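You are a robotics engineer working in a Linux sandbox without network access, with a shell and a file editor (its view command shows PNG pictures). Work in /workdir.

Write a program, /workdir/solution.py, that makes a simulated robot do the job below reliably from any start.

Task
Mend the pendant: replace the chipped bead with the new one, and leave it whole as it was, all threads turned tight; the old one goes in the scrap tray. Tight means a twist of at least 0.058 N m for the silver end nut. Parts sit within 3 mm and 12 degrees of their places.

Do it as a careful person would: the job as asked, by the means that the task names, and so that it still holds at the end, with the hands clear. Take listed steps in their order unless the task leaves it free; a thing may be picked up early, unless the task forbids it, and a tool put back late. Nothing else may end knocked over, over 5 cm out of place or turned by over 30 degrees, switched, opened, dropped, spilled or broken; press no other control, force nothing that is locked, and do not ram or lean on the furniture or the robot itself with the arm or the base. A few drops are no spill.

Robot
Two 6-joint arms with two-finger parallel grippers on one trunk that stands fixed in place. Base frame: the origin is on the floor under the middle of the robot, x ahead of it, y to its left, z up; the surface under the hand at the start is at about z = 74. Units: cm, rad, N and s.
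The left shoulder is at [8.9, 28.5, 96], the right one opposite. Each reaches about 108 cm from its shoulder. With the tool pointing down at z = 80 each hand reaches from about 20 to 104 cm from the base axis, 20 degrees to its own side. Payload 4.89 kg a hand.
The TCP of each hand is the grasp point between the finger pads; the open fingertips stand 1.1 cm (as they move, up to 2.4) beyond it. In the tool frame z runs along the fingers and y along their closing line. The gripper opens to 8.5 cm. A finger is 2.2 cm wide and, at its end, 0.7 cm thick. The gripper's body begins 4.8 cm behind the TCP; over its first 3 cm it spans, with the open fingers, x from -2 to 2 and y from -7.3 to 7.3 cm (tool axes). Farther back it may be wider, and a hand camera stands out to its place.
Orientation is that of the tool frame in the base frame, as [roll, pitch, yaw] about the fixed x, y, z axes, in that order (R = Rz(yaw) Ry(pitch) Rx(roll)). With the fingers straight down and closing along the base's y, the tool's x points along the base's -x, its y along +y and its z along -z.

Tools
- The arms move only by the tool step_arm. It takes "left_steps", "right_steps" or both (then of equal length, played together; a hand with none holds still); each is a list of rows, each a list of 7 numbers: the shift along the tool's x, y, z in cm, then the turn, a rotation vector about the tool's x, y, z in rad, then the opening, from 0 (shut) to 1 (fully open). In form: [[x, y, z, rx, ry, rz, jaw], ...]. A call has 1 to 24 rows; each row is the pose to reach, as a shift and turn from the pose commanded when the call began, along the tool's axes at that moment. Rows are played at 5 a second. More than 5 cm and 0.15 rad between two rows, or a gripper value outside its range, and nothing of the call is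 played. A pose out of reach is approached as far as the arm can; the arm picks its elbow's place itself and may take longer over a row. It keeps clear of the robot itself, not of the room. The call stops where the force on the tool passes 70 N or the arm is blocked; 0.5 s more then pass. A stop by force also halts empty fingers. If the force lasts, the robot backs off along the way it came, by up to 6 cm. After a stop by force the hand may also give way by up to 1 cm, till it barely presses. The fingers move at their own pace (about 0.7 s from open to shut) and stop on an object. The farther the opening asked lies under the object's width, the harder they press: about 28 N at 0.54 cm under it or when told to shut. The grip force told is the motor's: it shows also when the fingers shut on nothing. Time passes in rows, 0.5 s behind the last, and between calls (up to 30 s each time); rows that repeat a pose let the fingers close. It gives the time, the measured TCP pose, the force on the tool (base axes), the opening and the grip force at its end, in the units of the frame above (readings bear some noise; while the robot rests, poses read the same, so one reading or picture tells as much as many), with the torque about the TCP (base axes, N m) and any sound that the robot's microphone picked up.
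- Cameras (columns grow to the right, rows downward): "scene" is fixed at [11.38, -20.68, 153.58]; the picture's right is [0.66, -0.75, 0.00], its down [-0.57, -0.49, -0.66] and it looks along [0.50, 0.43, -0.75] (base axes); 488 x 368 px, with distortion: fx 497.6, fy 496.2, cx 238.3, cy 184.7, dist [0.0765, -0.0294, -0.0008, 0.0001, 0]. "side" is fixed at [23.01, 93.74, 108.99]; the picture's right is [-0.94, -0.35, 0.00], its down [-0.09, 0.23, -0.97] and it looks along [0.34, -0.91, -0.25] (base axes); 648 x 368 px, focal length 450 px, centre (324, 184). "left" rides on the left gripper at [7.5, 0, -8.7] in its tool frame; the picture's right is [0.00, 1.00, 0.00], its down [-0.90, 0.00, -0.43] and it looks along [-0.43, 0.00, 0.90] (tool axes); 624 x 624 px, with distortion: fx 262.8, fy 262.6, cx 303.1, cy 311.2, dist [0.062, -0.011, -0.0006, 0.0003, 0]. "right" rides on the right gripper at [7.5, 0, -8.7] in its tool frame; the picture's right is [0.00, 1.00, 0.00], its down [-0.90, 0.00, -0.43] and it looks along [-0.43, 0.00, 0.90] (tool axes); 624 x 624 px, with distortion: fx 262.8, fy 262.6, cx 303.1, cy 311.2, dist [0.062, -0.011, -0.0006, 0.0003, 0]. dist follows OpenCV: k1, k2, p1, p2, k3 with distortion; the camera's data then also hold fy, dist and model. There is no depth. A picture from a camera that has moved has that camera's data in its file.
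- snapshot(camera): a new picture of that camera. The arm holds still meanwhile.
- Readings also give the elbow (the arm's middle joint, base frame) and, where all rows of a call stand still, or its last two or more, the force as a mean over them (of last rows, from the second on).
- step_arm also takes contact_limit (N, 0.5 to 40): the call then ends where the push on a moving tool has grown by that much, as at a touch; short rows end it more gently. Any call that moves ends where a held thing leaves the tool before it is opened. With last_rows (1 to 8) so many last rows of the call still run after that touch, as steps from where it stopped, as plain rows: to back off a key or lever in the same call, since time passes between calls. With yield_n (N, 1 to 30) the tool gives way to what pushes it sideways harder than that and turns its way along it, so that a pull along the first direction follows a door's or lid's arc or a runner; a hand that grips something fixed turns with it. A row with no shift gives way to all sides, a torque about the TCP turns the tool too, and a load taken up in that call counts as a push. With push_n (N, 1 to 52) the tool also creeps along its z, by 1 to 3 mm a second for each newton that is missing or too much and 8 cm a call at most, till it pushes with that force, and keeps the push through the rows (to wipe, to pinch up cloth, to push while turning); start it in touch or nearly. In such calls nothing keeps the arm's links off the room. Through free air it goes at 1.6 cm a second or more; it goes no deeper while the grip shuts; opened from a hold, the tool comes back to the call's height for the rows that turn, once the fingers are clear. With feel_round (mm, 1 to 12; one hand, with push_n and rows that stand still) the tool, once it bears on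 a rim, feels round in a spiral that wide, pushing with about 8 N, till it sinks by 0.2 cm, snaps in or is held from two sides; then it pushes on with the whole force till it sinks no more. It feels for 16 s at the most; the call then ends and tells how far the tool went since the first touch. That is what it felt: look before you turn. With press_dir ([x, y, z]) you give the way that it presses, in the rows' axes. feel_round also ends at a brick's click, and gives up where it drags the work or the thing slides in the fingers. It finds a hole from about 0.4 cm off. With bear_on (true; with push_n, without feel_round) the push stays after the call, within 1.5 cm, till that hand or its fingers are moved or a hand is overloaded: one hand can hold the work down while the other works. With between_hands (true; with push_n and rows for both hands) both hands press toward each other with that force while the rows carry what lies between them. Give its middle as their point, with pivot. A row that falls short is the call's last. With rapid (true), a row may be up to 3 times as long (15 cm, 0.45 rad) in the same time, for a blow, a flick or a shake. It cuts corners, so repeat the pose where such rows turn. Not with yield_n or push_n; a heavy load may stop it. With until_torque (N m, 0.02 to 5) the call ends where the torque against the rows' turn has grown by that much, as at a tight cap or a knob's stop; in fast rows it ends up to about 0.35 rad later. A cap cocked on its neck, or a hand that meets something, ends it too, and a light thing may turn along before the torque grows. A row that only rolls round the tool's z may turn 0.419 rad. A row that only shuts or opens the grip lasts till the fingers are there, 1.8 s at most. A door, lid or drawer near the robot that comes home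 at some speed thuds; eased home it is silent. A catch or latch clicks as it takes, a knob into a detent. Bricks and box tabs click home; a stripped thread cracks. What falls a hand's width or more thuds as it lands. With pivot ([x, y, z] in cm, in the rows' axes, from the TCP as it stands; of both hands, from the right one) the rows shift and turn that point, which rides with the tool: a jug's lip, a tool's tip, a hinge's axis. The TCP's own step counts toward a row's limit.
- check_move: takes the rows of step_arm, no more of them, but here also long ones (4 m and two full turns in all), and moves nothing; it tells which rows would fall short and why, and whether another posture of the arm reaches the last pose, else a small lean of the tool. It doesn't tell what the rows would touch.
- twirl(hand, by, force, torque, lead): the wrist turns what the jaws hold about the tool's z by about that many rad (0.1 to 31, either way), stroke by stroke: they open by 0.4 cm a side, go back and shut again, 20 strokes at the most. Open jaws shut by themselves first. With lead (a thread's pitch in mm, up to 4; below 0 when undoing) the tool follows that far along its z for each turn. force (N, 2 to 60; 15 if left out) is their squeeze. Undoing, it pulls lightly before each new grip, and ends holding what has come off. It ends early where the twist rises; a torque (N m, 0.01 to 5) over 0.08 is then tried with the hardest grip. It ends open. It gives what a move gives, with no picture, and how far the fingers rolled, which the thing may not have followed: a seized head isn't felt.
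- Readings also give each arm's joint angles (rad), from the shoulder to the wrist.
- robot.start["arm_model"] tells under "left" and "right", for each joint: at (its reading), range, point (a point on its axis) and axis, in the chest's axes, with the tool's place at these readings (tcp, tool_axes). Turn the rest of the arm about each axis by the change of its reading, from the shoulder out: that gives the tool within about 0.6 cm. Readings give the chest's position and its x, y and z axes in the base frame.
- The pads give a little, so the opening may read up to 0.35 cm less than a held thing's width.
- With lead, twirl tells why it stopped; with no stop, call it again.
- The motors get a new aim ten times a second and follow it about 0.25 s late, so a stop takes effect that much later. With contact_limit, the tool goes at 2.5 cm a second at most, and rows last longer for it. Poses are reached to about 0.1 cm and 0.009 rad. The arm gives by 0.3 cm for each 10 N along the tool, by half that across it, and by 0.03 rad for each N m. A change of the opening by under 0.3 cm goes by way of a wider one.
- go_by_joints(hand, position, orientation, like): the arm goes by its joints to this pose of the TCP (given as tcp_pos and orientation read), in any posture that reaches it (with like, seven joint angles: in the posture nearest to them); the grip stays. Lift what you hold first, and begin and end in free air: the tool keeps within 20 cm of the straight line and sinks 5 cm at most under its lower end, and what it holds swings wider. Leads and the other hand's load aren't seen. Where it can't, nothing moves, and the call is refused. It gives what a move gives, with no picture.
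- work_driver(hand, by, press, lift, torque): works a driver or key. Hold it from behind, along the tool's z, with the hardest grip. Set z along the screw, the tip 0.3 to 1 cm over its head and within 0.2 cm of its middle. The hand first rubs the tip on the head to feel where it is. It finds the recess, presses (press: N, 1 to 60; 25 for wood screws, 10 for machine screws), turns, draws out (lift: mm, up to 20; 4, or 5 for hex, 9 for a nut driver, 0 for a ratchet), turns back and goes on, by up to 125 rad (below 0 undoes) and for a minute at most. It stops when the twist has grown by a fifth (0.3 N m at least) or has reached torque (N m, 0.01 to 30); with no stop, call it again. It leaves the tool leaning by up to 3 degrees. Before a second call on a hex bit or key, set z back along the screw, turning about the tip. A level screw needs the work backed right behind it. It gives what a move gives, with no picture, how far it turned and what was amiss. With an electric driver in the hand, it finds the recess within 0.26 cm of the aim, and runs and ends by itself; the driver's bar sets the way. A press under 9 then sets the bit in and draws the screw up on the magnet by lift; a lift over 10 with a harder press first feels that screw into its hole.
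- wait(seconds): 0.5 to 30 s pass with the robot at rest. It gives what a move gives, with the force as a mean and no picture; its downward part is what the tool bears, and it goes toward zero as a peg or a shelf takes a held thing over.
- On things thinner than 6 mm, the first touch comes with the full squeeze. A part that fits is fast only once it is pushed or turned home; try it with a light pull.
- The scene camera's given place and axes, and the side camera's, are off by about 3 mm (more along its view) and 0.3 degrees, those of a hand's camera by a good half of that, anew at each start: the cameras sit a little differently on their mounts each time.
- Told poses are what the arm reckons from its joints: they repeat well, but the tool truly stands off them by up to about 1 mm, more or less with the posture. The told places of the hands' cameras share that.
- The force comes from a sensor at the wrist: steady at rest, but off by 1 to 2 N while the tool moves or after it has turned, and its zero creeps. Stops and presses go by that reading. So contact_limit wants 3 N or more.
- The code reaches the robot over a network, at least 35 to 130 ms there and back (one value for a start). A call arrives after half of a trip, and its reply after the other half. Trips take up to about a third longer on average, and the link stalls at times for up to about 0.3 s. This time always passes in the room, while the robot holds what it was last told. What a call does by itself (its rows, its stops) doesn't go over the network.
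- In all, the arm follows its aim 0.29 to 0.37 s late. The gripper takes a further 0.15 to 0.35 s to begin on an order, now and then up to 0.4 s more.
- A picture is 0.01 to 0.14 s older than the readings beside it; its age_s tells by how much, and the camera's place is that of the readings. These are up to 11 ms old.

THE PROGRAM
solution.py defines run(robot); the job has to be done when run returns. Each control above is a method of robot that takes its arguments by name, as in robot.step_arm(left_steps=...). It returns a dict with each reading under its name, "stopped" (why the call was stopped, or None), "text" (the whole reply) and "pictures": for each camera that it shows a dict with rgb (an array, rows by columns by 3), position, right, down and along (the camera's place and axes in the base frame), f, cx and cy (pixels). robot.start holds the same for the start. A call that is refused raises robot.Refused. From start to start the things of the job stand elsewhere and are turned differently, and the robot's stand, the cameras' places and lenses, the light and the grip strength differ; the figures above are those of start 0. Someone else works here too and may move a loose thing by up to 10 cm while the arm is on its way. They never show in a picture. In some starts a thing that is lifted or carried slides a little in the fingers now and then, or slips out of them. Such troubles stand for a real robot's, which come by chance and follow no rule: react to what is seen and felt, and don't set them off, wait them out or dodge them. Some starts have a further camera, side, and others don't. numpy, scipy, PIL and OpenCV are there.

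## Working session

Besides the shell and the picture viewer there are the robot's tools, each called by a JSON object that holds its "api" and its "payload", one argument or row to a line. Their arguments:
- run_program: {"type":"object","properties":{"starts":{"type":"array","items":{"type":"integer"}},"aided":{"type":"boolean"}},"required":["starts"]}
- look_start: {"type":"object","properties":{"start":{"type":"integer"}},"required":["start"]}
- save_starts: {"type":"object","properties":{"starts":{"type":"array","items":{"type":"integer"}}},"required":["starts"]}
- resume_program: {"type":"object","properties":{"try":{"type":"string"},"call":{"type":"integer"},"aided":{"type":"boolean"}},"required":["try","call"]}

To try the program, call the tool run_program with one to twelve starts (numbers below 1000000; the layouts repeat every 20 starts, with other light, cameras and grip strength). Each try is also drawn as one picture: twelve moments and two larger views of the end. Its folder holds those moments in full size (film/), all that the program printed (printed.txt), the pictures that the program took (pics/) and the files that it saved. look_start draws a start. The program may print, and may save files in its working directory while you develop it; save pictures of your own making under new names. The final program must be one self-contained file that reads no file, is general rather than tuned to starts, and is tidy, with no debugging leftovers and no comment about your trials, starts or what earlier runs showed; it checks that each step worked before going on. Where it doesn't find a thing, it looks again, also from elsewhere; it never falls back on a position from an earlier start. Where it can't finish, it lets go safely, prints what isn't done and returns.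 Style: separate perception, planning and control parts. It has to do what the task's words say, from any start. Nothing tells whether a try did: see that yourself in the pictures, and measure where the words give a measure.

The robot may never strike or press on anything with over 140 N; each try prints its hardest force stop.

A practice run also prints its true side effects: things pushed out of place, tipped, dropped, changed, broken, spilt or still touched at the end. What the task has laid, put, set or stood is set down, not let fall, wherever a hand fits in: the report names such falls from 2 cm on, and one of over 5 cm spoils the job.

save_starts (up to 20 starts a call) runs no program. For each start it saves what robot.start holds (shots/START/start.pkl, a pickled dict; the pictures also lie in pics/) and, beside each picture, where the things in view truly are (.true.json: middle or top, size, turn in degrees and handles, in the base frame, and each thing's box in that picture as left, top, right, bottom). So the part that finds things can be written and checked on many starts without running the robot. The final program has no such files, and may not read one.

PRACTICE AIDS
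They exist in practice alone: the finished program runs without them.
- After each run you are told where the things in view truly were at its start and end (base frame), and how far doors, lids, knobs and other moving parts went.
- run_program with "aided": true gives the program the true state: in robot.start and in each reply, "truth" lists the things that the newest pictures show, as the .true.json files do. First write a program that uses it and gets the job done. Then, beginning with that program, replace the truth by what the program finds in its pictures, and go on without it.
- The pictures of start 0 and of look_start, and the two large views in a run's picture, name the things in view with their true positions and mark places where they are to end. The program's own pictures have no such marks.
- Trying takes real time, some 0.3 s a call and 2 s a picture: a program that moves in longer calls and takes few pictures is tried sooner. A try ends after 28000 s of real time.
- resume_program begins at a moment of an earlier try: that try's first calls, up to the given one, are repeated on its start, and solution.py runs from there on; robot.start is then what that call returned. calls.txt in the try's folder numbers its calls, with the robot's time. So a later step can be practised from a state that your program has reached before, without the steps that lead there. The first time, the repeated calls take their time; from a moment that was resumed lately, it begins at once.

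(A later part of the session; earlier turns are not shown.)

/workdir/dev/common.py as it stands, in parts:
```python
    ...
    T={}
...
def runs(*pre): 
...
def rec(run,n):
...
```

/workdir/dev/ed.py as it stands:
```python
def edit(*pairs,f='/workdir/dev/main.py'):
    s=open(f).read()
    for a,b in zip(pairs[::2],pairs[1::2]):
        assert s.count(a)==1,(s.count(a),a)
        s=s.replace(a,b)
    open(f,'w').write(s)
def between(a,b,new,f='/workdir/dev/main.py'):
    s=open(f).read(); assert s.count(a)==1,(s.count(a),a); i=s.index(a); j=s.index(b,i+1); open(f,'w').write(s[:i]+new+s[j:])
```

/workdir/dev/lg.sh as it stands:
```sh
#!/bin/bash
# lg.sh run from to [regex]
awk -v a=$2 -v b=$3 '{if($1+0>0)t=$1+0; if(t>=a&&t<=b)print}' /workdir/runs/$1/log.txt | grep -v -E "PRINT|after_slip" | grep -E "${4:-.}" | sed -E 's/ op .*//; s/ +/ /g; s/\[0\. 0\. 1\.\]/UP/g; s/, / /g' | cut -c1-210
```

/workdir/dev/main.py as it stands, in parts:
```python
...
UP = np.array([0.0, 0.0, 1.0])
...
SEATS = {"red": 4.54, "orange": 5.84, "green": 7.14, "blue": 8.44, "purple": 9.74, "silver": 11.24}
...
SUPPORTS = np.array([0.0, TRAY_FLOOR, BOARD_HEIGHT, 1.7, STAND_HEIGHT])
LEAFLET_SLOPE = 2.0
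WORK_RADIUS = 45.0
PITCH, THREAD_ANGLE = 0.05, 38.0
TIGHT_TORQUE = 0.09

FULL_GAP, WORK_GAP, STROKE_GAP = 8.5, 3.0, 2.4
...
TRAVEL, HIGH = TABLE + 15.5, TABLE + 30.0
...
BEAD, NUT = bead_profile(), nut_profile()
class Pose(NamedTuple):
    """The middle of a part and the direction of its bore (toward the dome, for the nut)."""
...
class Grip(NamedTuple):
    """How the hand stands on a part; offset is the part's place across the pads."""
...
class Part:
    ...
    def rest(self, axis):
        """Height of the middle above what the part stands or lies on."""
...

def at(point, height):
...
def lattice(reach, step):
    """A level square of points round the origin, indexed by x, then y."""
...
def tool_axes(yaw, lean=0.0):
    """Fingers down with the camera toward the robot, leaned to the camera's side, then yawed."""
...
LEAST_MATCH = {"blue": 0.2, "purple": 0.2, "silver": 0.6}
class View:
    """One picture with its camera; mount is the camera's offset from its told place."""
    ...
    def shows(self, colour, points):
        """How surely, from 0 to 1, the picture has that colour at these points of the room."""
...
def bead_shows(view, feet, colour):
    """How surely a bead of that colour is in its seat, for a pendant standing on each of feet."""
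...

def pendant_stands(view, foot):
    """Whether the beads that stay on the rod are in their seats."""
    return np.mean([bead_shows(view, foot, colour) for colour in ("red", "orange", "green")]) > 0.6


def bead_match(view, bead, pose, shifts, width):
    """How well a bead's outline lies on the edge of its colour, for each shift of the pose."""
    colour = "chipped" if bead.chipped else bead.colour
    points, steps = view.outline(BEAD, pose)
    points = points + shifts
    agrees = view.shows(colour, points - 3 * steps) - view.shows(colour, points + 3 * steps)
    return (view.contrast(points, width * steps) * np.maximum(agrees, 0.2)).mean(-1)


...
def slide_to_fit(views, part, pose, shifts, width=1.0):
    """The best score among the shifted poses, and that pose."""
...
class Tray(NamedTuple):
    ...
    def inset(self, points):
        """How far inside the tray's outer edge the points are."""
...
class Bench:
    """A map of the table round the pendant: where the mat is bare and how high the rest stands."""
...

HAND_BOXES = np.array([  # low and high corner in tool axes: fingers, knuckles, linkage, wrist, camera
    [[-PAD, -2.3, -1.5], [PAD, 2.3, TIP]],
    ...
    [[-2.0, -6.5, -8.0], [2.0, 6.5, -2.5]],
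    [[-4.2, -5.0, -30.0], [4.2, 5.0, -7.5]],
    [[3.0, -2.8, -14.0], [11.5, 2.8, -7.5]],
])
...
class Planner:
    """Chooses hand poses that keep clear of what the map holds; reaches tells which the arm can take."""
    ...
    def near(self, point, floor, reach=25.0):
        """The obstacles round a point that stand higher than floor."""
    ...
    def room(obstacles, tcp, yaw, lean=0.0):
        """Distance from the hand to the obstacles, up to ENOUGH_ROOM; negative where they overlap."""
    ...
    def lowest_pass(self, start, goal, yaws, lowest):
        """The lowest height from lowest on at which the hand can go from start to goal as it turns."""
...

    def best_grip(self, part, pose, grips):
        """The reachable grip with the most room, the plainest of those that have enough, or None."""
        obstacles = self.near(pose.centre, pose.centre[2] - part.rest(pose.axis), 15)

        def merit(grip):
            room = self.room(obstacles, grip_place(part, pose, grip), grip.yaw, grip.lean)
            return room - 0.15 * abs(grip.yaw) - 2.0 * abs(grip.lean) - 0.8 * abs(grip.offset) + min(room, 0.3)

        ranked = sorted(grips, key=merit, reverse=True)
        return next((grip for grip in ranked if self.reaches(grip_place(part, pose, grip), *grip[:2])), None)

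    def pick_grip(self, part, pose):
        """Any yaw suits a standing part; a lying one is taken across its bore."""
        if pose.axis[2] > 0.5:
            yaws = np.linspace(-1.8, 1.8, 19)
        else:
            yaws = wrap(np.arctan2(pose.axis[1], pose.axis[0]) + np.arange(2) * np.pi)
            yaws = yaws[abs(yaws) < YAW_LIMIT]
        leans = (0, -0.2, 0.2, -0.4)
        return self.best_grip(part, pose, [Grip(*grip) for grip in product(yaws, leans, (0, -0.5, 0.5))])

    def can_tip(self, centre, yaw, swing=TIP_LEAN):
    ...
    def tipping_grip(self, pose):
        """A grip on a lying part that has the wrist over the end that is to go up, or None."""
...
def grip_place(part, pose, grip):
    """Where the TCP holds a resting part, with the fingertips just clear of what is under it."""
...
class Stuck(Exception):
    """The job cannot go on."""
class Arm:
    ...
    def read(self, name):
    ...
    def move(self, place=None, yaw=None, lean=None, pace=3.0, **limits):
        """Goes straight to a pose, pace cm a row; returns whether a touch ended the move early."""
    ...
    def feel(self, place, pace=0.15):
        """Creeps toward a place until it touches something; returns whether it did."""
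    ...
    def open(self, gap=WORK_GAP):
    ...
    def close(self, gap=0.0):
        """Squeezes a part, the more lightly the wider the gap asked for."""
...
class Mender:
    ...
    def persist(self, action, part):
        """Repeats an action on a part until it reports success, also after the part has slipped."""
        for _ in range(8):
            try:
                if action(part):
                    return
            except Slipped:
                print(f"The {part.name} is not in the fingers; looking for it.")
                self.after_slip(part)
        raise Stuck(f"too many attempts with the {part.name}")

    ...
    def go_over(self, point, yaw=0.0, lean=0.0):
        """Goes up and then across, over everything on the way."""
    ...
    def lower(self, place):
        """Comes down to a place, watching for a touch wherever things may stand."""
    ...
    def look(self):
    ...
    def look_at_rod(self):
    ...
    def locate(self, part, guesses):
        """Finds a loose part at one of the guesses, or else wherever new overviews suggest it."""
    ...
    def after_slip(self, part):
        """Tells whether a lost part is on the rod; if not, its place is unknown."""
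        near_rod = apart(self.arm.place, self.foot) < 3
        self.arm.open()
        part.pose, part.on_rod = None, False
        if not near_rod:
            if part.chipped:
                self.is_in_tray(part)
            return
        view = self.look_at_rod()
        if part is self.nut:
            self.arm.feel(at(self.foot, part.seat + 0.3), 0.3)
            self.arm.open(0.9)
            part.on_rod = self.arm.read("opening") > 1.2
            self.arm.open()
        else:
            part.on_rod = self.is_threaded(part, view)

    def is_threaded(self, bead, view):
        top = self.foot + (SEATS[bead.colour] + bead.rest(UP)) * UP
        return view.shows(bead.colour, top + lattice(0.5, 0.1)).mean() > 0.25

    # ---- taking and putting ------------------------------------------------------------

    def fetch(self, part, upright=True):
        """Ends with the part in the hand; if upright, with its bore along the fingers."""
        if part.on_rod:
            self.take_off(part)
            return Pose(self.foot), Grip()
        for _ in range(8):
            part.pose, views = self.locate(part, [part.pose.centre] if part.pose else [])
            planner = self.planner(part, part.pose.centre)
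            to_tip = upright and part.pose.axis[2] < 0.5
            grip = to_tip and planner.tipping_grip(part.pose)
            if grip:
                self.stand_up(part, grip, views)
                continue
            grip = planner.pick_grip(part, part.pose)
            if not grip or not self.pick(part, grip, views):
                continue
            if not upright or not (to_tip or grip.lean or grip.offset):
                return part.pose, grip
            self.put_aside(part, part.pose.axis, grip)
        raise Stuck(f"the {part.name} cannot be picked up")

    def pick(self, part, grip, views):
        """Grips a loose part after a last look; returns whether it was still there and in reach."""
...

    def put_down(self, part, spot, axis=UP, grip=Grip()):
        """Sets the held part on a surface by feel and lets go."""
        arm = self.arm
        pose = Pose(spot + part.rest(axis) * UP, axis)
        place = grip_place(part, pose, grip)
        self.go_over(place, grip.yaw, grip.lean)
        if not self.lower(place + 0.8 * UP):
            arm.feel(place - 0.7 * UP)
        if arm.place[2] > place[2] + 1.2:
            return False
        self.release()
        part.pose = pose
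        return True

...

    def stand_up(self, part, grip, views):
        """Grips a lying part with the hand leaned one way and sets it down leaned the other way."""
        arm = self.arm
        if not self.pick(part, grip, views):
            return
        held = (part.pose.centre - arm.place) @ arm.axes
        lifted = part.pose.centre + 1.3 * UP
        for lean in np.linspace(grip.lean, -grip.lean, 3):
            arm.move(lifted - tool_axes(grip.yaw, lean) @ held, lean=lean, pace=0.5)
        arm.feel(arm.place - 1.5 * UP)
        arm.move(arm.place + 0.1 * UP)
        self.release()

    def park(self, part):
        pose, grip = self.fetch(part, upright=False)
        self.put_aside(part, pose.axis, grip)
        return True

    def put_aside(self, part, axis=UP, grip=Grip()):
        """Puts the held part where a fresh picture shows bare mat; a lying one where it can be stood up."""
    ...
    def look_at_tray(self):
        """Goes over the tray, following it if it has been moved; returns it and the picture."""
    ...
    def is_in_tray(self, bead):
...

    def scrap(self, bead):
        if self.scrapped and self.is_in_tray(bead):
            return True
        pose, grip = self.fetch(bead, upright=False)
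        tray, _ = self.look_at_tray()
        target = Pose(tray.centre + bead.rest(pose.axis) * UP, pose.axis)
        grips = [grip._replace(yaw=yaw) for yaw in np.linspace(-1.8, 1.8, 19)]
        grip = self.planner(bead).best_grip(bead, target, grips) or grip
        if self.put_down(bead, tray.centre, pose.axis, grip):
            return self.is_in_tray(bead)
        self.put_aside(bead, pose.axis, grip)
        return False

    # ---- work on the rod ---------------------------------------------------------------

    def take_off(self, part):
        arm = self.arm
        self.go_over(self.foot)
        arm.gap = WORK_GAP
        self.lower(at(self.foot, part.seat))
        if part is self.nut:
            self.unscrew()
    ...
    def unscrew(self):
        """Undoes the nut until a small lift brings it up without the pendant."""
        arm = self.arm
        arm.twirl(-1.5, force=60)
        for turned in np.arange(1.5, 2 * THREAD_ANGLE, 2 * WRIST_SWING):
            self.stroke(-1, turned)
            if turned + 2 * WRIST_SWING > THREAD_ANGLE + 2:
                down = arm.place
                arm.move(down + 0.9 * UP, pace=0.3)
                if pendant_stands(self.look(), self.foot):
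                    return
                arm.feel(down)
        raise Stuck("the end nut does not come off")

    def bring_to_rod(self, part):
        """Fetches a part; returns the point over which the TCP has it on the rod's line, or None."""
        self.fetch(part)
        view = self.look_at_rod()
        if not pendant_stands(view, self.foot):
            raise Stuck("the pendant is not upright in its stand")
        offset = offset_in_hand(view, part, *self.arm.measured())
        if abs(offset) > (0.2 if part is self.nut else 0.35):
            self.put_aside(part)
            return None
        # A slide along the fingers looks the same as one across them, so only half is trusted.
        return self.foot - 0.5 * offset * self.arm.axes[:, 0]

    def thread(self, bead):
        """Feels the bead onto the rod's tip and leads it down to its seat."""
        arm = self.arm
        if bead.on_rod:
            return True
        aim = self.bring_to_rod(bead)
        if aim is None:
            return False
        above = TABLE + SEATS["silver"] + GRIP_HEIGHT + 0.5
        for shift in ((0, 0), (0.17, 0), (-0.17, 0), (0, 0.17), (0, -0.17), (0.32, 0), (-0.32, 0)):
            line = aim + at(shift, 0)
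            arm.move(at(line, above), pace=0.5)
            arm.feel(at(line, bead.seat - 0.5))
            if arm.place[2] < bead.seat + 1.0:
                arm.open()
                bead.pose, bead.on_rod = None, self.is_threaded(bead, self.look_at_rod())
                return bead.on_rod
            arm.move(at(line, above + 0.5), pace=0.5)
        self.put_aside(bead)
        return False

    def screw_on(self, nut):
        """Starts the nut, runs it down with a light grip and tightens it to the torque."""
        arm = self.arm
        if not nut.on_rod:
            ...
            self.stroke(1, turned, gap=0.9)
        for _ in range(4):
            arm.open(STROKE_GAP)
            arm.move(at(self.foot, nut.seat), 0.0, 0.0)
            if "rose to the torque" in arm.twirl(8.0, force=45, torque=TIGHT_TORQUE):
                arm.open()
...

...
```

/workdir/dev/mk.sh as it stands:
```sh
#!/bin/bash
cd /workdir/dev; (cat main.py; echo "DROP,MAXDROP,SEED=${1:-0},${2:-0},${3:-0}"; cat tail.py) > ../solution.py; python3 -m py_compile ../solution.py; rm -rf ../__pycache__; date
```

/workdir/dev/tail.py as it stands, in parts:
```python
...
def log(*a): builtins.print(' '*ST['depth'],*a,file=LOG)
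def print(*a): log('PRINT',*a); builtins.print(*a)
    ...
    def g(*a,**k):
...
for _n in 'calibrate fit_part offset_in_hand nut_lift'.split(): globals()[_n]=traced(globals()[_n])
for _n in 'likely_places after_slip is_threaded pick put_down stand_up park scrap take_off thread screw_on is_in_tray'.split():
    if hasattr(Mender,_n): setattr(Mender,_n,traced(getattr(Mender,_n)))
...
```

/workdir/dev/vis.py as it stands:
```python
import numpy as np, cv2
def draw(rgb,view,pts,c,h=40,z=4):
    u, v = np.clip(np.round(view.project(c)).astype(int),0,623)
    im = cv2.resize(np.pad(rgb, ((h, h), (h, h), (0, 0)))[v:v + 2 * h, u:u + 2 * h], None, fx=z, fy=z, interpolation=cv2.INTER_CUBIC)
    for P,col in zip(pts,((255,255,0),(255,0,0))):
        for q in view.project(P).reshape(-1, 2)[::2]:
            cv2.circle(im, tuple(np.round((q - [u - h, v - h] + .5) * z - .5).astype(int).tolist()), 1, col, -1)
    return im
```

```bash
cd /workdir/dev && cat > e6.py <<'E'
from ed import *
between('def pendant_stands(','def bead_match(','''def stack_shows(view, foot):
    """How surely the beads that stay on the rod are in their seats."""
    return np.mean([bead_shows(view, foot, colour) for colour in ("red", "orange", "green")])


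def is_threaded(view, foot, bead):
    """Whether that bead is the top one on the rod."""
    top = foot + (SEATS[bead.colour] + bead.rest(UP)) * UP
    return view.shows(bead.colour, top + lattice(0.5, 0.1)).mean() > 0.25


''')
between('    def is_threaded(self','    # ---- taking and putting','')
edit('part.on_rod = self.is_threaded(part, view)','part.on_rod = is_threaded(view, self.foot, part)',
'self.is_threaded(bead, self.look_at_rod())','is_threaded(self.look_at_rod(), self.foot, bead)',
'if pendant_stands(self.look(), self.foot):','if stack_shows(self.look(), self.foot) > 0.6:',
'if not pendant_stands(view, self.foot):','if stack_shows(view, self.foot) < 0.2:',
'''            if part.chipped:
                self.is_in_tray(part)
''','',
'LEAFLET_SLOPE = 2.0','LEAFLET_SLOPE = 2.7',
'fingers, knuckles, linkage, wrist, camera','fingers, knuckles, linkage, body, wrist, camera',
'''    [[-4.2, -5.0, -30.0], [4.2, 5.0, -7.5]],
''','''    [[-4.2, -5.0, -12.0], [4.2, 5.0, -7.5]],
    [[-6.5, -6.5, -30.0], [6.5, 6.5, -11.0]],
''',
'''    def best_grip(self, part, pose, grips):''','''    def best_grip(self, part, pose, grips, blocked=()):''',
'''            return room - 0.15 * abs(grip.yaw) - 2.0 * abs(grip.lean) - 0.8 * abs(grip.offset) + min(room, 0.3)
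''','''            awkwardness = 0.15 * abs(grip.yaw) + 2.0 * abs(grip.lean) + 0.8 * abs(grip.offset)
            failures = sum(abs(grip.yaw - tried.yaw) < 0.5 and grip.lean == tried.lean for tried in blocked)
            return room + min(room, 0.3) - awkwardness - 2.0 * failures
''',
'def pick_grip(self, part, pose):','def pick_grip(self, part, pose, blocked):',
'''        leans = (0, -0.2, 0.2, -0.4)
        return self.best_grip(part, pose, [Grip(*grip) for grip in product(yaws, leans, (0, -0.5, 0.5))])
''','''        grips = [Grip(*grip) for grip in product(yaws, (0, -0.2, 0.2, -0.4, 0.4), (0, -0.5, 0.5))]
        return self.best_grip(part, pose, grips, blocked)
''')
between('''        for _ in range(8):
            part.pose, views = self.locate''','    def put_down(','''        blocked = []
        for _ in range(10):
            part.pose, views = self.locate(part, [part.pose.centre] if part.pose else [])
            planner = self.planner(part, part.pose.centre)
            to_tip = upright and part.pose.axis[2] < 0.5
            tipping = to_tip and not blocked and planner.tipping_grip(part.pose)
            grip = tipping or planner.pick_grip(part, part.pose, blocked)
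            if not grip or not self.approach(part, grip, views):
                continue
            if not self.grasp(part, grip):
                blocked.append(grip)
            elif tipping:
                self.stand_up(part, grip)
            elif upright and (to_tip or grip.lean or grip.offset):
                self.put_aside(part, part.pose.axis, grip)
            else:
                return part.pose.axis, grip
        raise Stuck(f"the {part.name} cannot be picked up")

    def approach(self, part, grip, views):
        """Goes close over a loose part and measures it anew; returns whether it is still there."""
        arm = self.arm
        hover = grip_place(part, part.pose, grip) - 4.0 * tool_axes(grip.yaw, grip.lean)[:, 2]
        if grip.lean or abs(grip.yaw) > 1.0:
            self.go_over(hover, grip.yaw, grip.lean)
        else:
            arm.move(at(hover, arm.place[2]), grip.yaw)
        self.lower(hover)
        view = self.look()
        _, part.pose = slide_to_fit([view, *views], part, part.pose, lattice(0.2, 0.02))
        return slide_to_fit([view], part, part.pose, lattice(0.1, 0.02))[0] > 0.9 * LEAST_MATCH[part.colour]

    def grasp(self, part, grip):
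        """Goes down round the part and grips it; returns False if something bars the way."""
        arm, place = self.arm, grip_place(part, part.pose, grip)
        if arm.feel(place - 2.8 * arm.axes[:, 2], 0.5) or arm.feel(place, 0.3):
            arm.move(arm.place + 0.15 * UP)
            if arm.place[2] > place[2] + 0.9:
                return False
        arm.close()
        return True

''')
edit('''        """Ends with the part in the hand; if upright, with its bore along the fingers."""''',
'''        """Takes the part, if upright with its bore along the fingers; returns that bore and the grip."""''',
'return Pose(self.foot), Grip()','return UP, Grip()',
'''    def stand_up(self, part, grip, views):
        """Grips a lying part with the hand leaned one way and sets it down leaned the other way."""
        arm = self.arm
        if not self.pick(part, grip, views):
            return
''','''    def stand_up(self, part, grip):
        """Lifts a part that was gripped lying, leans the hand the other way and sets it down."""
        arm = self.arm
''',
'''        pose, grip = self.fetch(part, upright=False)
        self.put_aside(part, pose.axis, grip)
        return True
''','''        """Leaves a part of the pendant on the table, out of the way."""
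        if not part.on_rod:
            part.pose, _ = self.locate(part, [])
            if self.bench.tray and self.bench.tray.inset(part.pose.centre) < 0:
                return True
        self.put_aside(part, *self.fetch(part, upright=False))
        return True
''')
between('    def scrap(self','    # ---- work on the rod','''    def scrap(self, bead):
        if self.scrapped and self.is_in_tray(bead):
            return True
        try:
            axis, grip = self.fetch(bead, upright=False)
        except Stuck:
            if self.is_in_tray(bead):
                print(f"The {bead.name} fell into the scrap tray and stays there.")
                return True
            raise
        tray, _ = self.look_at_tray()
        target = Pose(tray.centre + bead.rest(axis) * UP, axis)
        grips = [grip._replace(yaw=yaw) for yaw in np.linspace(-1.8, 1.8, 19)]
        grip = self.planner(bead).best_grip(bead, target, grips) or grip
        if self.put_down(bead, tray.centre, axis, grip):
            return self.is_in_tray(bead)
        self.put_aside(bead, axis, grip)
        return False

''')
edit('TIGHT_TORQUE = 0.09','TIGHT_TORQUES = (0.1, 0.1, 0.085, 0.075)  # the lower ones are for fingers too weak for the first',
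'''        for _ in range(4):
            arm.open(STROKE_GAP)''','''        for torque in TIGHT_TORQUES:
            arm.open(STROKE_GAP)''','force=45, torque=TIGHT_TORQUE)','force=50, torque=torque)')
E
python3 e6.py; sed -i "s/after_slip is_threaded pick put_down/after_slip grasp put_down/" tail.py; cat > u10.py <<'E'
from common import *
from main import *
import time,sys
np.set_printoptions(precision=2,suppress=True)
def bench(r):
    y=rec(r,8); V=[View(rec(r,n)['p'],y['mount']) for n in (1,2,3,4)]; return Bench(V,y['foot']),y
new=Part('n','blue',BEAD)
for r in runs('018','017','015','014'):
    B,y=bench(r); c=np.array(y['T']['new bead']['centre']); c[2]=74.65
    if r=='018_start31': c=np.array([59.6,32.7,74.65])
    P=Planner(B,lambda *a:True,[],c); t=time.time(); g=P.pick_grip(new,Pose(c),[])
    print(r,c-B.foot,np.array(g),'%.2f'%P.room(P.near(c,74,25),grip_place(new,Pose(c),g),g.yaw,g.lean),'%.1fs'%(time.time()-t),P.lowest_pass(B.foot,B.foot,(-3,3),TRAVEL))
E
python3 u10.py
```

```text
018_start22 [ 7.18 -4.14  0.65] [0.2 0.  0. ] 1.13 0.2s 89.5
018_start24 [ 5.78 10.24  0.65] [0. 0. 0.] 1.20 0.3s 89.5
018_start25 [10.66 13.95  0.65] [0. 0. 0.] 1.20 0.2s 89.5
018_start31 [13.67 21.75  0.65] [-1.4  0.2  0. ] 1.20 0.1s 89.5
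018_start33 [-3.96 27.65  0.65] [-0.6  0.   0. ] 1.20 0.2s 89.5
018_start37 [ 6.88 22.81  0.65] [-0.4  0.   0. ] 1.20 0.2s 89.5
017_start21 [ 2.37 -5.72  0.65] [-0.2 -0.2  0.5] 0.35 0.3s 89.5
017_start28 [-0.6  -8.04  0.65] [1. 0. 0.] 1.20 0.3s 89.5
017_start42 [ 7.27 -4.07  0.65] [0.2 0.  0. ] 1.20 0.2s 89.5
015_start21 [ 2.37 -5.72  0.65] [ 1.8  0.  -0.5] 0.34 0.3s 89.5
015_start25 [ 4.98 11.64  0.65] [0. 0. 0.] 1.20 0.3s 89.5
015_start28 [-0.59 -8.02  0.65] [1. 0. 0.] 1.20 0.3s 89.5
015_start33 [-10.17  21.26   0.65] [0. 0. 0.] 1.20 0.4s 89.5
015_start42 [ 7.28 -4.07  0.65] [0.2 0.  0. ] 1.20 0.2s 89.5
015_start51 [ 4.61 17.55  0.65] [-0.2  0.   0. ] 0.91 0.3s 89.5
014_start23 [ 8.   24.14  0.65] [0. 0. 0.] 1.20 0.2s 89.5
014_start28 [-0.59 -8.03  0.65] [1. 0. 0.] 1.20 0.3s 89.5
```

```bash
cd /workdir/dev && python3 - <<'E'
from ed import *
edit('''                self.put_aside(part, part.pose.axis, grip)
            else:''','''                self.put_aside(part, part.pose.axis, grip)
                blocked = []
            else:''','part.rest(pose.axis), 15)','part.rest(pose.axis), 18)',
'''        for _ in range(8):
            try:''','''        for _ in range(20):
            try:''')
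E
./mk.sh 0.25 2 1
```

```text
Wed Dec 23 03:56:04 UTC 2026
```

{"api": "run_program", "payload": {
  "starts": [31,24,40,26,27,29,30,32,34,35],
  "aided": true
}}

```text
start 31: the program ran to its end; ended at 494 s after 261 calls; force stops 0; side effects: none; picture: runs/020_start31/film.png
truly, at the start (base frame, cm): red bead middle [46.0, 11.0, 78.5], turned -90.0 degrees; orange bead middle [46.0, 11.0, 79.8], turned -90.0 degrees; green bead middle [46.0, 11.0, 81.1], turned -90.0 degrees; new bead middle [50.6, 28.5, 74.6], turned 158.0 degrees; purple bead middle [46.0, 11.0, 83.7], turned -90.0 degrees; silver end nut middle [46.0, 11.0, 85.2], turned -90.0 degrees; chipped bead middle [46.0, 11.0, 82.4], turned -90.0 degrees; barp scrap top [45.4, 1.1, 74.4], turned -19.0 degrees; leaflet middle [63.1, 6.5, 87.3], turned -90.0 degrees; scrap tray middle [45.4, 1.1, 75.1], turned -19.0 degrees; ring mandrel middle [85.0, 50.0, 82.6], turned -90.0 degrees; bead board middle [45.0, 28.0, 75.0], turned -90.0 degrees; red carnelian stone middle [48.0, 62.0, 74.8], turned -90.0 degrees; teal turquoise stone middle [54.0, 68.0, 74.7], turned -90.0 degrees; silver wire spool middle [87.0, -20.0, 75.3], turned 90.0 degrees
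truly, at the end (base frame, cm): red bead middle [46.0, 11.0, 78.5], turned -90.0 degrees; orange bead middle [46.0, 11.0, 79.8], turned -90.0 degrees; green bead middle [46.0, 11.0, 81.1], turned -90.0 degrees; new bead middle [46.0, 11.0, 82.4], turned 156.0 degrees; purple bead middle [46.0, 11.0, 83.7], turned -90.0 degrees; silver end nut middle [46.0, 11.0, 85.2], turned 69.0 degrees; chipped bead middle [45.3, 1.2, 75.0], turned -13.0 degrees; barp scrap top [45.4, 1.1, 74.4], turned -19.0 degrees; pendant bar middle [46.0, 11.0, 80.5], turned -90.0 degrees; leaflet middle [63.1, 6.5, 87.3], turned -90.0 degrees; scrap tray middle [45.4, 1.1, 75.1], turned -19.0 degrees; bead board middle [45.0, 28.0, 75.0], turned -90.0 degrees
The end nut is not in the fingers; looking for it.
The pendant is mended and the chipped bead is in the scrap tray.

start 24: the program ran to its end; ended at 549 s after 293 calls; force stops 0; side effects: none; picture: runs/020_start24/film.png
truly, at the start (base frame, cm): red bead middle [46.0, 1.0, 78.5], turned -90.0 degrees; orange bead middle [46.0, 1.0, 79.8], turned -90.0 degrees; green bead middle [46.0, 1.0, 81.1], turned -90.0 degrees; new bead middle [51.8, 11.3, 74.6], turned 2.0 degrees; purple bead middle [46.0, 1.0, 83.7], turned -90.0 degrees; silver end nut middle [46.0, 1.0, 85.2], turned -90.0 degrees; chipped bead middle [46.0, 1.0, 82.4], turned -90.0 degrees; barp scrap top [51.4, -7.3, 74.4], turned 17.0 degrees; scrap tray middle [51.4, -7.3, 75.1], turned 17.0 degrees; bead board middle [45.0, 18.0, 75.0], turned -90.0 degrees; pendant bar middle [46.0, 1.0, 80.5], turned -90.0 degrees; leaflet middle [76.2, 0.2, 87.3], turned -110.0 degrees; ring mandrel middle [85.0, 40.0, 82.6], turned -90.0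 degrees; red carnelian stone middle [48.0, 52.0, 74.8], turned -90.0 degrees; teal turquoise stone middle [54.0, 58.0, 74.7], turned -90.0 degrees; silver wire spool middle [87.0, -30.0, 75.3], turned 90.0 degrees
truly, at the end (base frame, cm): red bead middle [46.0, 1.0, 78.5], turned -89.0 degrees; orange bead middle [46.0, 1.0, 79.8], turned -89.0 degrees; green bead middle [46.0, 1.0, 81.1], turned -90.0 degrees; new bead middle [46.0, 1.0, 82.4], turned -17.0 degrees; purple bead middle [46.0, 1.0, 83.7], turned -84.0 degrees; silver end nut middle [46.0, 1.0, 85.2], turned 53.0 degrees; chipped bead middle [51.4, -7.3, 75.0], turned -180.0 degrees; barp scrap top [51.4, -7.3, 74.4], turned 17.0 degrees; scrap tray middle [51.4, -7.3, 75.1], turned 17.0 degrees; leaflet middle [76.2, 0.2, 87.3], turned -110.0 degrees; bead board middle [45.0, 18.0, 75.0], turned -90.0 degrees
The purple bead is not in the fingers; looking for it.
The new bead is not in the fingers; looking for it.
The pendant is mended and the chipped bead is in the scrap tray.

start 40: the program ran to its end; ended at 628 s after 349 calls; force stops 0; side effects: none; picture: runs/020_start40/film.png
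truly, at the start (base frame, cm): red bead middle [51.0, 16.0, 78.5], turned -90.0 degrees; orange bead middle [51.0, 16.0, 79.8], turned -90.0 degrees; green bead middle [51.0, 16.0, 81.1], turned -90.0 degrees; new bead middle [53.3, 46.3, 74.6], turned -14.0 degrees; purple bead middle [51.0, 16.0, 83.7], turned -90.0 degrees; silver end nut middle [51.0, 16.0, 85.2], turned -90.0 degrees; chipped bead middle [51.0, 16.0, 82.4], turned -90.0 degrees; barp scrap top [47.2, 7.1, 74.4], turned -38.0 degrees; red carnelian stone middle [53.0, 67.0, 74.8], turned -90.0 degrees; teal turquoise stone middle [59.0, 73.0, 74.7], turned -90.0 degrees; scrap tray middle [47.2, 7.1, 75.1], turned -38.0 degrees; bead board middle [50.0, 33.0, 75.0], turned -90.0 degrees; purple amethyst stone middle [45.0, 67.0, 74.7], turned -90.0 degrees; ring mandrel middle [90.0, 55.0, 82.6], turned -90.0 degrees; pendant bar middle [51.0, 16.0, 80.5], turned -90.0 degrees
truly, at the end (base frame, cm): red bead middle [51.0, 16.0, 78.5], turned -91.0 degrees; orange bead middle [51.0, 16.0, 79.8], turned -91.0 degrees; green bead middle [51.0, 16.0, 81.1], turned -91.0 degrees; new bead middle [51.0, 15.9, 82.4], turned -18.0 degrees; purple bead middle [51.0, 15.9, 83.7], turned -98.0 degrees; silver end nut middle [51.0, 16.0, 85.2], turned 84.0 degrees; chipped bead middle [47.2, 6.9, 75.0], turned -53.0 degrees; barp scrap top [47.2, 7.1, 74.4], turned -38.0 degrees; pendant bar middle [51.0, 16.0, 80.5], turned -91.0 degrees; scrap tray middle [47.2, 7.1, 75.1], turned -38.0 degrees; bead board middle [50.0, 33.0, 75.0], turned -90.0 degrees; leaflet middle [82.4, 20.9, 87.3], turned -94.0 degrees
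The end nut is not in the fingers; looking for it.
The end nut is not in the fingers; looking for it.
The pendant is mended and the chipped bead is in the scrap tray.

start 26: the program ran to its end; ended at 684 s after 391 calls; force stops 0; side effects: none; picture: runs/020_start26/film.png
truly, at the start (base frame, cm): red bead middle [51.0, 21.0, 78.5], turned -90.0 degrees; orange bead middle [51.0, 21.0, 79.8], turned -90.0 degrees; green bead middle [51.0, 21.0, 81.1], turned -90.0 degrees; new bead middle [51.8, 13.0, 74.6], turned 119.0 degrees; purple bead middle [51.0, 21.0, 83.7], turned -90.0 degrees; silver end nut middle [51.0, 21.0, 85.2], turned -90.0 degrees; chipped bead middle [51.0, 21.0, 82.4], turned -90.0 degrees; barp scrap top [50.0, 2.0, 74.4], turned -90.0 degrees; leaflet middle [66.9, 31.9, 87.3], turned -90.0 degrees; bead board middle [50.0, 38.0, 75.0], turned -90.0 degrees; scrap tray middle [50.0, 2.0, 75.1], turned -90.0 degrees; pendant bar middle [51.0, 21.0, 80.5], turned -90.0 degrees; red carnelian stone middle [53.0, 72.0, 74.8], turned -90.0 degrees; purple amethyst stone middle [45.0, 72.0, 74.7], turned -90.0 degrees; teal turquoise stone middle [59.0, 78.0, 74.7], turned -90.0 degrees; green malachite stone middle [47.0, 78.0, 74.6], turned -90.0 degrees
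truly, at the end (base frame, cm): red bead middle [51.0, 21.0, 78.5], turned -90.0 degrees; orange bead middle [51.0, 21.0, 79.8], turned -90.0 degrees; green bead middle [51.0, 21.0, 81.1], turned -90.0 degrees; new bead middle [51.0, 21.0, 82.4], turned 106.0 degrees; purple bead middle [51.0, 20.9, 83.7], turned -102.0 degrees; silver end nut middle [51.0, 21.0, 85.2], turned 48.0 degrees; chipped bead middle [49.8, 2.0, 75.0], turned -70.0 degrees; barp scrap top [50.0, 2.0, 74.4], turned -90.0 degrees; scrap tray middle [50.0, 2.0, 75.1], turned -90.0 degrees; pendant bar middle [51.0, 21.0, 80.5], turned -90.0 degrees; leaflet middle [66.9, 31.9, 87.3], turned -90.0 degrees
The end nut is not in the fingers; looking for it.
The end nut is not in the fingers; looking for it.
The pendant is mended and the chipped bead is in the scrap tray.

start 27: the program ran to its end; ended at 507 s after 262 calls; force stops 0; side effects: none; picture: runs/020_start27/film.png
truly, at the start (base frame, cm): red bead middle [41.0, 11.0, 78.5], turned -90.0 degrees; orange bead middle [41.0, 11.0, 79.8], turned -90.0 degrees; green bead middle [41.0, 11.0, 81.1], turned -90.0 degrees; new bead middle [47.9, 32.7, 74.6], turned -9.0 degrees; purple bead middle [41.0, 11.0, 83.7], turned -90.0 degrees; silver end nut middle [41.0, 11.0, 85.2], turned -90.0 degrees; chipped bead middle [41.0, 11.0, 82.4], turned -90.0 degrees; barp scrap top [40.0, -8.0, 74.4], turned -90.0 degrees; leaflet middle [68.3, 10.3, 87.3], turned -96.0 degrees; silver wire spool middle [82.0, -20.0, 75.3], turned 90.0 degrees; ring mandrel middle [80.0, 50.0, 82.6], turned -90.0 degrees; scrap tray middle [40.0, -8.0, 75.1], turned -90.0 degrees; pendant bar middle [41.0, 11.0, 80.5],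 turned -90.0 degrees; bead board middle [40.0, 28.0, 75.0], turned -90.0 degrees
truly, at the end (base frame, cm): red bead middle [41.0, 11.0, 78.5], turned -90.0 degrees; orange bead middle [41.0, 11.0, 79.8], turned -90.0 degrees; green bead middle [41.0, 11.0, 81.1], turned -90.0 degrees; new bead middle [41.0, 11.0, 82.4], turned -11.0 degrees; purple bead middle [41.0, 11.0, 83.7], turned -90.0 degrees; silver end nut middle [41.0, 11.0, 85.2], turned 60.0 degrees; chipped bead middle [39.9, -7.9, 75.0], turned -88.0 degrees; barp scrap top [40.0, -8.0, 74.4], turned -90.0 degrees; scrap tray middle [40.0, -8.0, 75.1], turned -90.0 degrees; pendant bar middle [41.0, 11.0, 80.5], turned -90.0 degrees; leaflet middle [68.3, 10.3, 87.3], turned -96.0 degrees
The end nut is not in the fingers; looking for it.
The pendant is mended and the chipped bead is in the scrap tray.

start 29: the program ran to its end; ended at 742 s after 518 calls; force stops 0; side effects: none; picture: runs/020_start29/film.png
truly, at the start (base frame, cm): red bead middle [41.0, 11.0, 78.5], turned -90.0 degrees; orange bead middle [41.0, 11.0, 79.8], turned -90.0 degrees; green bead middle [41.0, 11.0, 81.1], turned -90.0 degrees; new bead middle [35.0, 8.9, 74.6], turned -63.0 degrees; purple bead middle [41.0, 11.0, 83.7], turned -90.0 degrees; silver end nut middle [41.0, 11.0, 85.2], turned -90.0 degrees; chipped bead middle [41.0, 11.0, 82.4], turned -90.0 degrees; barp scrap top [40.0, -8.0, 74.4], turned -90.0 degrees; leaflet middle [62.0, 22.7, 87.3], turned -82.0 degrees; ring mandrel middle [80.0, 50.0, 82.6], turned -90.0 degrees; scrap tray middle [40.0, -8.0, 75.1], turned -90.0 degrees; pendant bar middle [41.0, 11.0, 80.5], turned -90.0 degrees; bead board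 middle [40.0, 28.0, 75.0], turned -90.0 degrees; red carnelian stone middle [43.0, 62.0, 74.8], turned -90.0 degrees; teal turquoise stone middle [49.0, 68.0, 74.7], turned -90.0 degrees; silver wire spool middle [82.0, -20.0, 75.3], turned 90.0 degrees
truly, at the end (base frame, cm): red bead middle [41.0, 11.0, 78.5], turned -90.0 degrees; orange bead middle [41.1, 11.0, 79.8], turned -90.0 degrees; green bead middle [41.1, 11.0, 81.1], turned -90.0 degrees; new bead middle [41.1, 11.0, 82.4], turned -111.0 degrees; purple bead middle [41.0, 11.0, 83.7], turned -6.0 degrees; silver end nut middle [41.0, 11.0, 85.2], turned -166.0 degrees; chipped bead middle [39.6, -8.0, 75.0], turned -65.0 degrees; barp scrap top [40.0, -8.0, 74.4], turned -90.0 degrees; scrap tray middle [40.0, -8.0, 75.1], turned -90.0 degrees; pendant bar middle [41.0, 11.0, 80.5], turned -91.0 degrees; leaflet middle [62.0, 22.7, 87.3], turned -82.0 degrees
The end nut is not in the fingers; looking for it.
The purple bead is not in the fingers; looking for it.
The pendant is mended and the chipped bead is in the scrap tray.

start 30: the program ran to its end; ended at 560 s after 297 calls; force stops 0; side effects: none; picture: runs/020_start30/film.png
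truly, at the start (base frame, cm): red bead middle [51.0, 1.0, 78.5], turned -90.0 degrees; orange bead middle [51.0, 1.0, 79.8], turned -90.0 degrees; green bead middle [51.0, 1.0, 81.1], turned -90.0 degrees; new bead middle [44.0, 1.7, 74.6], turned -76.0 degrees; purple bead middle [51.0, 1.0, 83.7], turned -90.0 degrees; silver end nut middle [51.0, 1.0, 85.2], turned -90.0 degrees; chipped bead middle [51.0, 1.0, 82.4], turned -90.0 degrees; barp scrap top [50.0, -18.0, 74.4], turned -90.0 degrees; scrap tray middle [50.0, -18.0, 75.1], turned -90.0 degrees; leaflet middle [74.2, -5.7, 87.3], turned -95.0 degrees; bead board middle [50.0, 18.0, 75.0], turned -90.0 degrees
truly, at the end (base frame, cm): red bead middle [51.0, 1.0, 78.5], turned -90.0 degrees; orange bead middle [51.0, 1.0, 79.8], turned -90.0 degrees; green bead middle [51.0, 1.0, 81.1], turned -90.0 degrees; new bead middle [51.0, 1.0, 82.4], turned -77.0 degrees; purple bead middle [51.0, 1.0, 83.7], turned -84.0 degrees; silver end nut middle [51.0, 1.0, 85.2], turned 66.0 degrees; chipped bead middle [49.8, -17.9, 75.0], turned -82.0 degrees; barp scrap top [50.0, -18.0, 74.4], turned -90.0 degrees; scrap tray middle [50.0, -18.0, 75.1], turned -90.0 degrees; pendant bar middle [51.0, 1.0, 80.5], turned -90.0 degrees; leaflet middle [74.2, -5.7, 87.3], turned -95.0 degrees
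The purple bead is not in the fingers; looking for it.
The chipped bead is not in the fingers; looking for it.
The pendant is mended and the chipped bead is in the scrap tray.

start 32: the program ran to its end; ended at 517 s after 281 calls; force stops 0; side effects: none; picture: runs/020_start32/film.png
truly, at the start (base frame, cm): red bead middle [51.0, 16.0, 78.5], turned -90.0 degrees; orange bead middle [51.0, 16.0, 79.8], turned -90.0 degrees; green bead middle [51.0, 16.0, 81.1], turned -90.0 degrees; new bead middle [42.4, 19.0, 74.6], turned -133.0 degrees; purple bead middle [51.0, 16.0, 83.7], turned -90.0 degrees; silver end nut middle [51.0, 16.0, 85.2], turned -90.0 degrees; chipped bead middle [51.0, 16.0, 82.4], turned -90.0 degrees; barp scrap top [58.1, 23.6, 74.4], turned -93.0 degrees; bead board middle [50.0, 33.0, 75.0], turned -90.0 degrees; scrap tray middle [58.1, 23.6, 75.1], turned -93.0 degrees; leaflet middle [82.7, 18.3, 87.3], turned -80.0 degrees; purple amethyst stone middle [45.0, 67.0, 74.7], turned -90.0 degrees; red carnelian stone middle [53.0, 67.0, 74.8], turned -90.0 degrees; green malachite stone middle [47.0, 73.0, 74.6], turned -90.0 degrees
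truly, at the end (base frame, cm): red bead middle [51.0, 16.0, 78.5], turned -89.0 degrees; orange bead middle [51.0, 16.0, 79.8], turned -89.0 degrees; green bead middle [51.0, 16.0, 81.1], turned -89.0 degrees; new bead middle [51.0, 16.0, 82.4], turned -134.0 degrees; purple bead middle [51.0, 16.0, 83.7], turned -82.0 degrees; silver end nut middle [51.0, 16.0, 85.2], turned 47.0 degrees; chipped bead middle [58.0, 23.7, 75.0], turned -87.0 degrees; barp scrap top [58.1, 23.6, 74.4], turned -93.0 degrees; scrap tray middle [58.1, 23.6, 75.1], turned -93.0 degrees; bead board middle [50.0, 33.0, 75.0], turned -90.0 degrees; leaflet middle [82.7, 18.3, 87.3], turned -80.0 degrees
The purple bead is not in the fingers; looking for it.
The pendant is mended and the chipped bead is in the scrap tray.

start 34: the program ran to its end; ended at 614 s after 326 calls; force stops 0; side effects: none; picture: runs/020_start34/film.png
truly, at the start (base frame, cm): red bead middle [41.0, 11.0, 78.5], turned -90.0 degrees; orange bead middle [41.0, 11.0, 79.8], turned -90.0 degrees; green bead middle [41.0, 11.0, 81.1], turned -90.0 degrees; new bead middle [35.1, 35.7, 74.6], turned 95.0 degrees; purple bead middle [41.0, 11.0, 83.7], turned -90.0 degrees; silver end nut middle [41.0, 11.0, 85.2], turned -90.0 degrees; chipped bead middle [41.0, 11.0, 82.4], turned -90.0 degrees; barp scrap top [40.0, -8.0, 74.4], turned -90.0 degrees; leaflet middle [61.3, 22.2, 87.3], turned -97.0 degrees; bead board middle [40.0, 28.0, 75.0], turned -90.0 degrees; scrap tray middle [40.0, -8.0, 75.1], turned -90.0 degrees; silver wire spool middle [82.0, -20.0, 75.3], turned 90.0 degrees
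truly, at the end (base frame, cm): red bead middle [41.0, 11.0, 78.5], turned -91.0 degrees; orange bead middle [41.0, 11.0, 79.8], turned -91.0 degrees; green bead middle [41.0, 11.0, 81.1], turned -91.0 degrees; new bead middle [41.0, 11.0, 82.4], turned 92.0 degrees; purple bead middle [41.0, 11.0, 83.7], turned -31.0 degrees; silver end nut middle [41.0, 11.0, 85.2], turned 68.0 degrees; chipped bead middle [39.8, -8.0, 75.0], turned -88.0 degrees; barp scrap top [40.0, -8.0, 74.4], turned -90.0 degrees; scrap tray middle [40.0, -8.0, 75.1], turned -90.0 degrees; pendant bar middle [41.0, 11.0, 80.5], turned -91.0 degrees; leaflet middle [61.3, 22.2, 87.3], turned -97.0 degrees
The purple bead is not in the fingers; looking for it.
The end nut is not in the fingers; looking for it.
The pendant is mended and the chipped bead is in the scrap tray.

start 35: the program ran to its end; ended at 532 s after 287 calls; force stops 0; side effects: none; picture: runs/020_start35/film.png
truly, at the start (base frame, cm): red bead middle [46.0, 6.0, 78.5], turned -90.0 degrees; orange bead middle [46.0, 6.0, 79.8], turned -90.0 degrees; green bead middle [46.0, 6.0, 81.1], turned -90.0 degrees; new bead middle [51.2, 31.9, 74.6], turned 76.0 degrees; purple bead middle [46.0, 6.0, 83.7], turned -90.0 degrees; silver end nut middle [46.0, 6.0, 85.2], turned -90.0 degrees; chipped bead middle [46.0, 6.0, 82.4], turned -90.0 degrees; barp scrap top [55.1, 3.4, 74.4], turned 151.0 degrees; leaflet middle [77.5, 5.2, 87.3], turned -85.0 degrees; ring mandrel middle [85.0, 45.0, 82.6], turned -90.0 degrees; bead board middle [45.0, 23.0, 75.0], turned -90.0 degrees; red carnelian stone middle [48.0, 57.0, 74.8], turned -90.0 degrees; scrap tray middle [55.1, 3.4, 75.1], turned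 151.0 degrees; silver wire spool middle [87.0, -25.0, 75.3], turned 90.0 degrees; pendant bar middle [46.0, 6.0, 80.5], turned -90.0 degrees; teal turquoise stone middle [54.0, 63.0, 74.7], turned -90.0 degrees
truly, at the end (base frame, cm): red bead middle [46.0, 6.0, 78.5], turned -90.0 degrees; orange bead middle [46.0, 6.0, 79.8], turned -90.0 degrees; green bead middle [46.0, 6.0, 81.1], turned -90.0 degrees; new bead middle [46.0, 6.0, 82.4], turned 73.0 degrees; purple bead middle [46.0, 6.0, 83.7], turned -84.0 degrees; silver end nut middle [46.0, 6.0, 85.2], turned 63.0 degrees; chipped bead middle [54.9, 3.5, 75.0], turned -22.0 degrees; barp scrap top [55.1, 3.4, 74.4], turned 151.0 degrees; scrap tray middle [55.1, 3.4, 75.1], turned 151.0 degrees; leaflet middle [77.5, 5.2, 87.3], turned -85.0 degrees; bead board middle [45.0, 23.0, 75.0], turned -90.0 degrees
The end nut is not in the fingers; looking for it.
The purple bead is not in the fingers; looking for it.
The pendant is mended and the chipped bead is in the scrap tray.
```

```bash
cd /workdir/dev; cp main.py main_v2.py; cat > st.py <<'E'
import re,sys
from common import runs
for r in runs(*sys.argv[1:]):
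    L=open(f'/workdir/runs/{r}/log.txt').read()
    f=lambda p: ' '.join(re.findall(p,L))
    print(r[9:],'cal',f(r'calibrate.*\] ([\d.]+)\) @'),'| inj',L.count('INJECT'),'slip',L.count('after_slip'),'rej',L.count('REJECT'),'touch',L.count('TOUCH'),'tip',L.count('stand_up'),'| off',f(r'offset_in.*-> (\S+)'),'| tw',f(r'twirl \( 8.*rolled: (\S+)'),'lift',f(r'nut_lift.*-> (\S+)'),'| rod',f(r'feel \( \[.* 8[3-6]\.\d+\].*, (\S+)\] op'))
E
python3 st.py 020; grep -h -E "TOUCH|NOTE" ../runs/020*/log.txt | grep -v "left the tool" | cut -c1-150
```

```text
24 cal 0.04 | inj 2 slip 2 rej 0 touch 0 tip 0 | off 0.10 0.18 0.00 | tw 4.032 lift -0.02 | rod 84.32 85.62 87.18
26 cal 0.01 | inj 1 slip 2 rej 1 touch 0 tip 0 | off -0.10 -0.12 0.22 0.16 | tw 4.189 lift 0.02 | rod 84.31 85.66 87.13
27 cal 0.02 | inj 1 slip 1 rej 0 touch 0 tip 0 | off 0.10 0.10 0.08 | tw 4.084 lift 0.02 | rod 84.36 85.67 87.22
29 cal 0.03 | inj 2 slip 2 rej 0 touch 0 tip 1 | off 0.02 0.02 0.04 | tw 7.994 2.653 lift -0.02 | rod 84.35 85.62 87.46
30 cal 0.01 | inj 2 slip 2 rej 0 touch 0 tip 0 | off 0.00 -0.02 -0.04 | tw 4.084 lift 0.02 | rod 84.35 85.59 87.15
31 cal 0.04 | inj 0 slip 1 rej 0 touch 0 tip 0 | off 0.08 -0.02 0.08 | tw 3.84 lift -0.06 | rod 84.38 85.59 87.2
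32 cal 0.03 | inj 1 slip 1 rej 1 touch 0 tip 0 | off -0.06 -0.10 -0.14 | tw 4.328 lift -0.02 | rod 84.28 85.57 87.17
34 cal 0.01 | inj 1 slip 2 rej 1 touch 0 tip 0 | off -0.10 -0.02 -0.04 | tw 4.311 lift -0.02 | rod 84.31 85.65 87.15
35 cal 0.03 | inj 2 slip 2 rej 1 touch 0 tip 0 | off 0.00 -0.02 0.08 | tw 4.102 lift 0.02 | rod 84.31 85.58 87.24
40 cal 0.03 | inj 1 slip 2 rej 1 touch 0 tip 0 | off 0.04 0.00 -0.02 -0.08 | tw 5.079 lift 0.02 | rod 84.35 85.62 87.55 87.17
  NOTE 397.9 heard: thud [40.94, 22.9, 89.54] [0.2, -0.1, -0.6]
```

```bash
cd /workdir/dev; for s in 40 29 26; do ./lg.sh 020_start$s 0 900 "(grasp|offset_in).*end nut|86.63" | cut -c1-150; done; python3 u9.py 020
```

```text
 390 grasp ( <end nut ([40.9 18.1 74.8] 0 -78.0)> (0.00 0 0)) -> True @ [41.04 18.15 76.49]
 443 grasp ( <end nut ([41.0 18.0 74.8] 0 -28.0)> (0.00 0 0)) -> True @ [41.09 18.08 76.48]
 448 offset_in_hand (V47 <end nut ([50.9 15.9 89.9] 0 -29.0)> [51.03 15.96 91.51] M) -> -0.02 @ [51.03 15.96 91.51]
 456 feel ( [51.02 15.98 86.63] 0.10) -> True @ [51.02 15.95 87.55]
 499 grasp ( <end nut ([40.9 17.9 74.9] 0 -30.0)> (0.00 0 0)) -> True @ [40.93 17.97 76.51]
 504 offset_in_hand (V52 <end nut ([51.0 16.0 89.9] 0 -30.0)> [51.04 15.98 91.51] M) -> -0.08 @ [51.04 15.98 91.51]
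 512 feel ( [51.02 15.98 86.63] 0.10) -> True @ [50.96 15.99 87.17]
 536 grasp ( <end nut ([37.5 12.1 74.9] 0 72.0)> (0.00 0.20 -0.50)) -> True @ [36.76 12.13 76.68]
 580 grasp ( <end nut ([30.9 12.9 74.9] 0 72.0)> (0.00 0 0)) -> True @ [31.11 12.96 76.56]
 586 offset_in_hand (V53 <end nut ([40.9 11.0 89.8] 0 72.0)> [41.06 11. 91.43] M) -> 0.04 @ [41.06 11.0 91.43]
 593 feel ( [41.06 10.99 86.63] 0.10) -> True @ [41.12 10.98 87.46]
 349 grasp ( <end nut ([40.5 22.8 74.9] 0 -73.0)> (0.00 0 0)) -> True @ [40.49 22.85 76.51]
 355 offset_in_hand (V34 <end nut ([51.0 21.0 89.9] 0 -73.0)> [50.96 21. 91.55] M) -> 0.22 @ [50.96 21.0 91.55]
 395 grasp ( <end nut ([41.0 22.9 74.9] 0 -73.0)> (0.00 0 0)) -> True @ [40.96 22.91 76.48]
 446 grasp ( <end nut ([41.1 22.9 74.9] 0 -72.0)> (0.00 0 0)) -> True @ [41.05 22.83 76.5]
 513 grasp ( <end nut ([46.5 21.7 74.8] 0 -72.0)> (0.00 0.20 -0.50)) -> True @ [45.68 21.66 76.69]
 553 grasp ( <end nut ([40.9 22.9 74.8] 0 -72.0)> (0.00 0 0)) -> True @ [40.91 22.94 76.51]
 559 offset_in_hand (V58 <end nut ([51.0 21.0 89.9] 0 -72.0)> [50.97 21.01 91.51] M) -> 0.16 @ [50.97 21.01 91.51]
 566 feel ( [50.94 20.95 86.63] 0.10) -> True @ [50.93 20.99 87.13]
```

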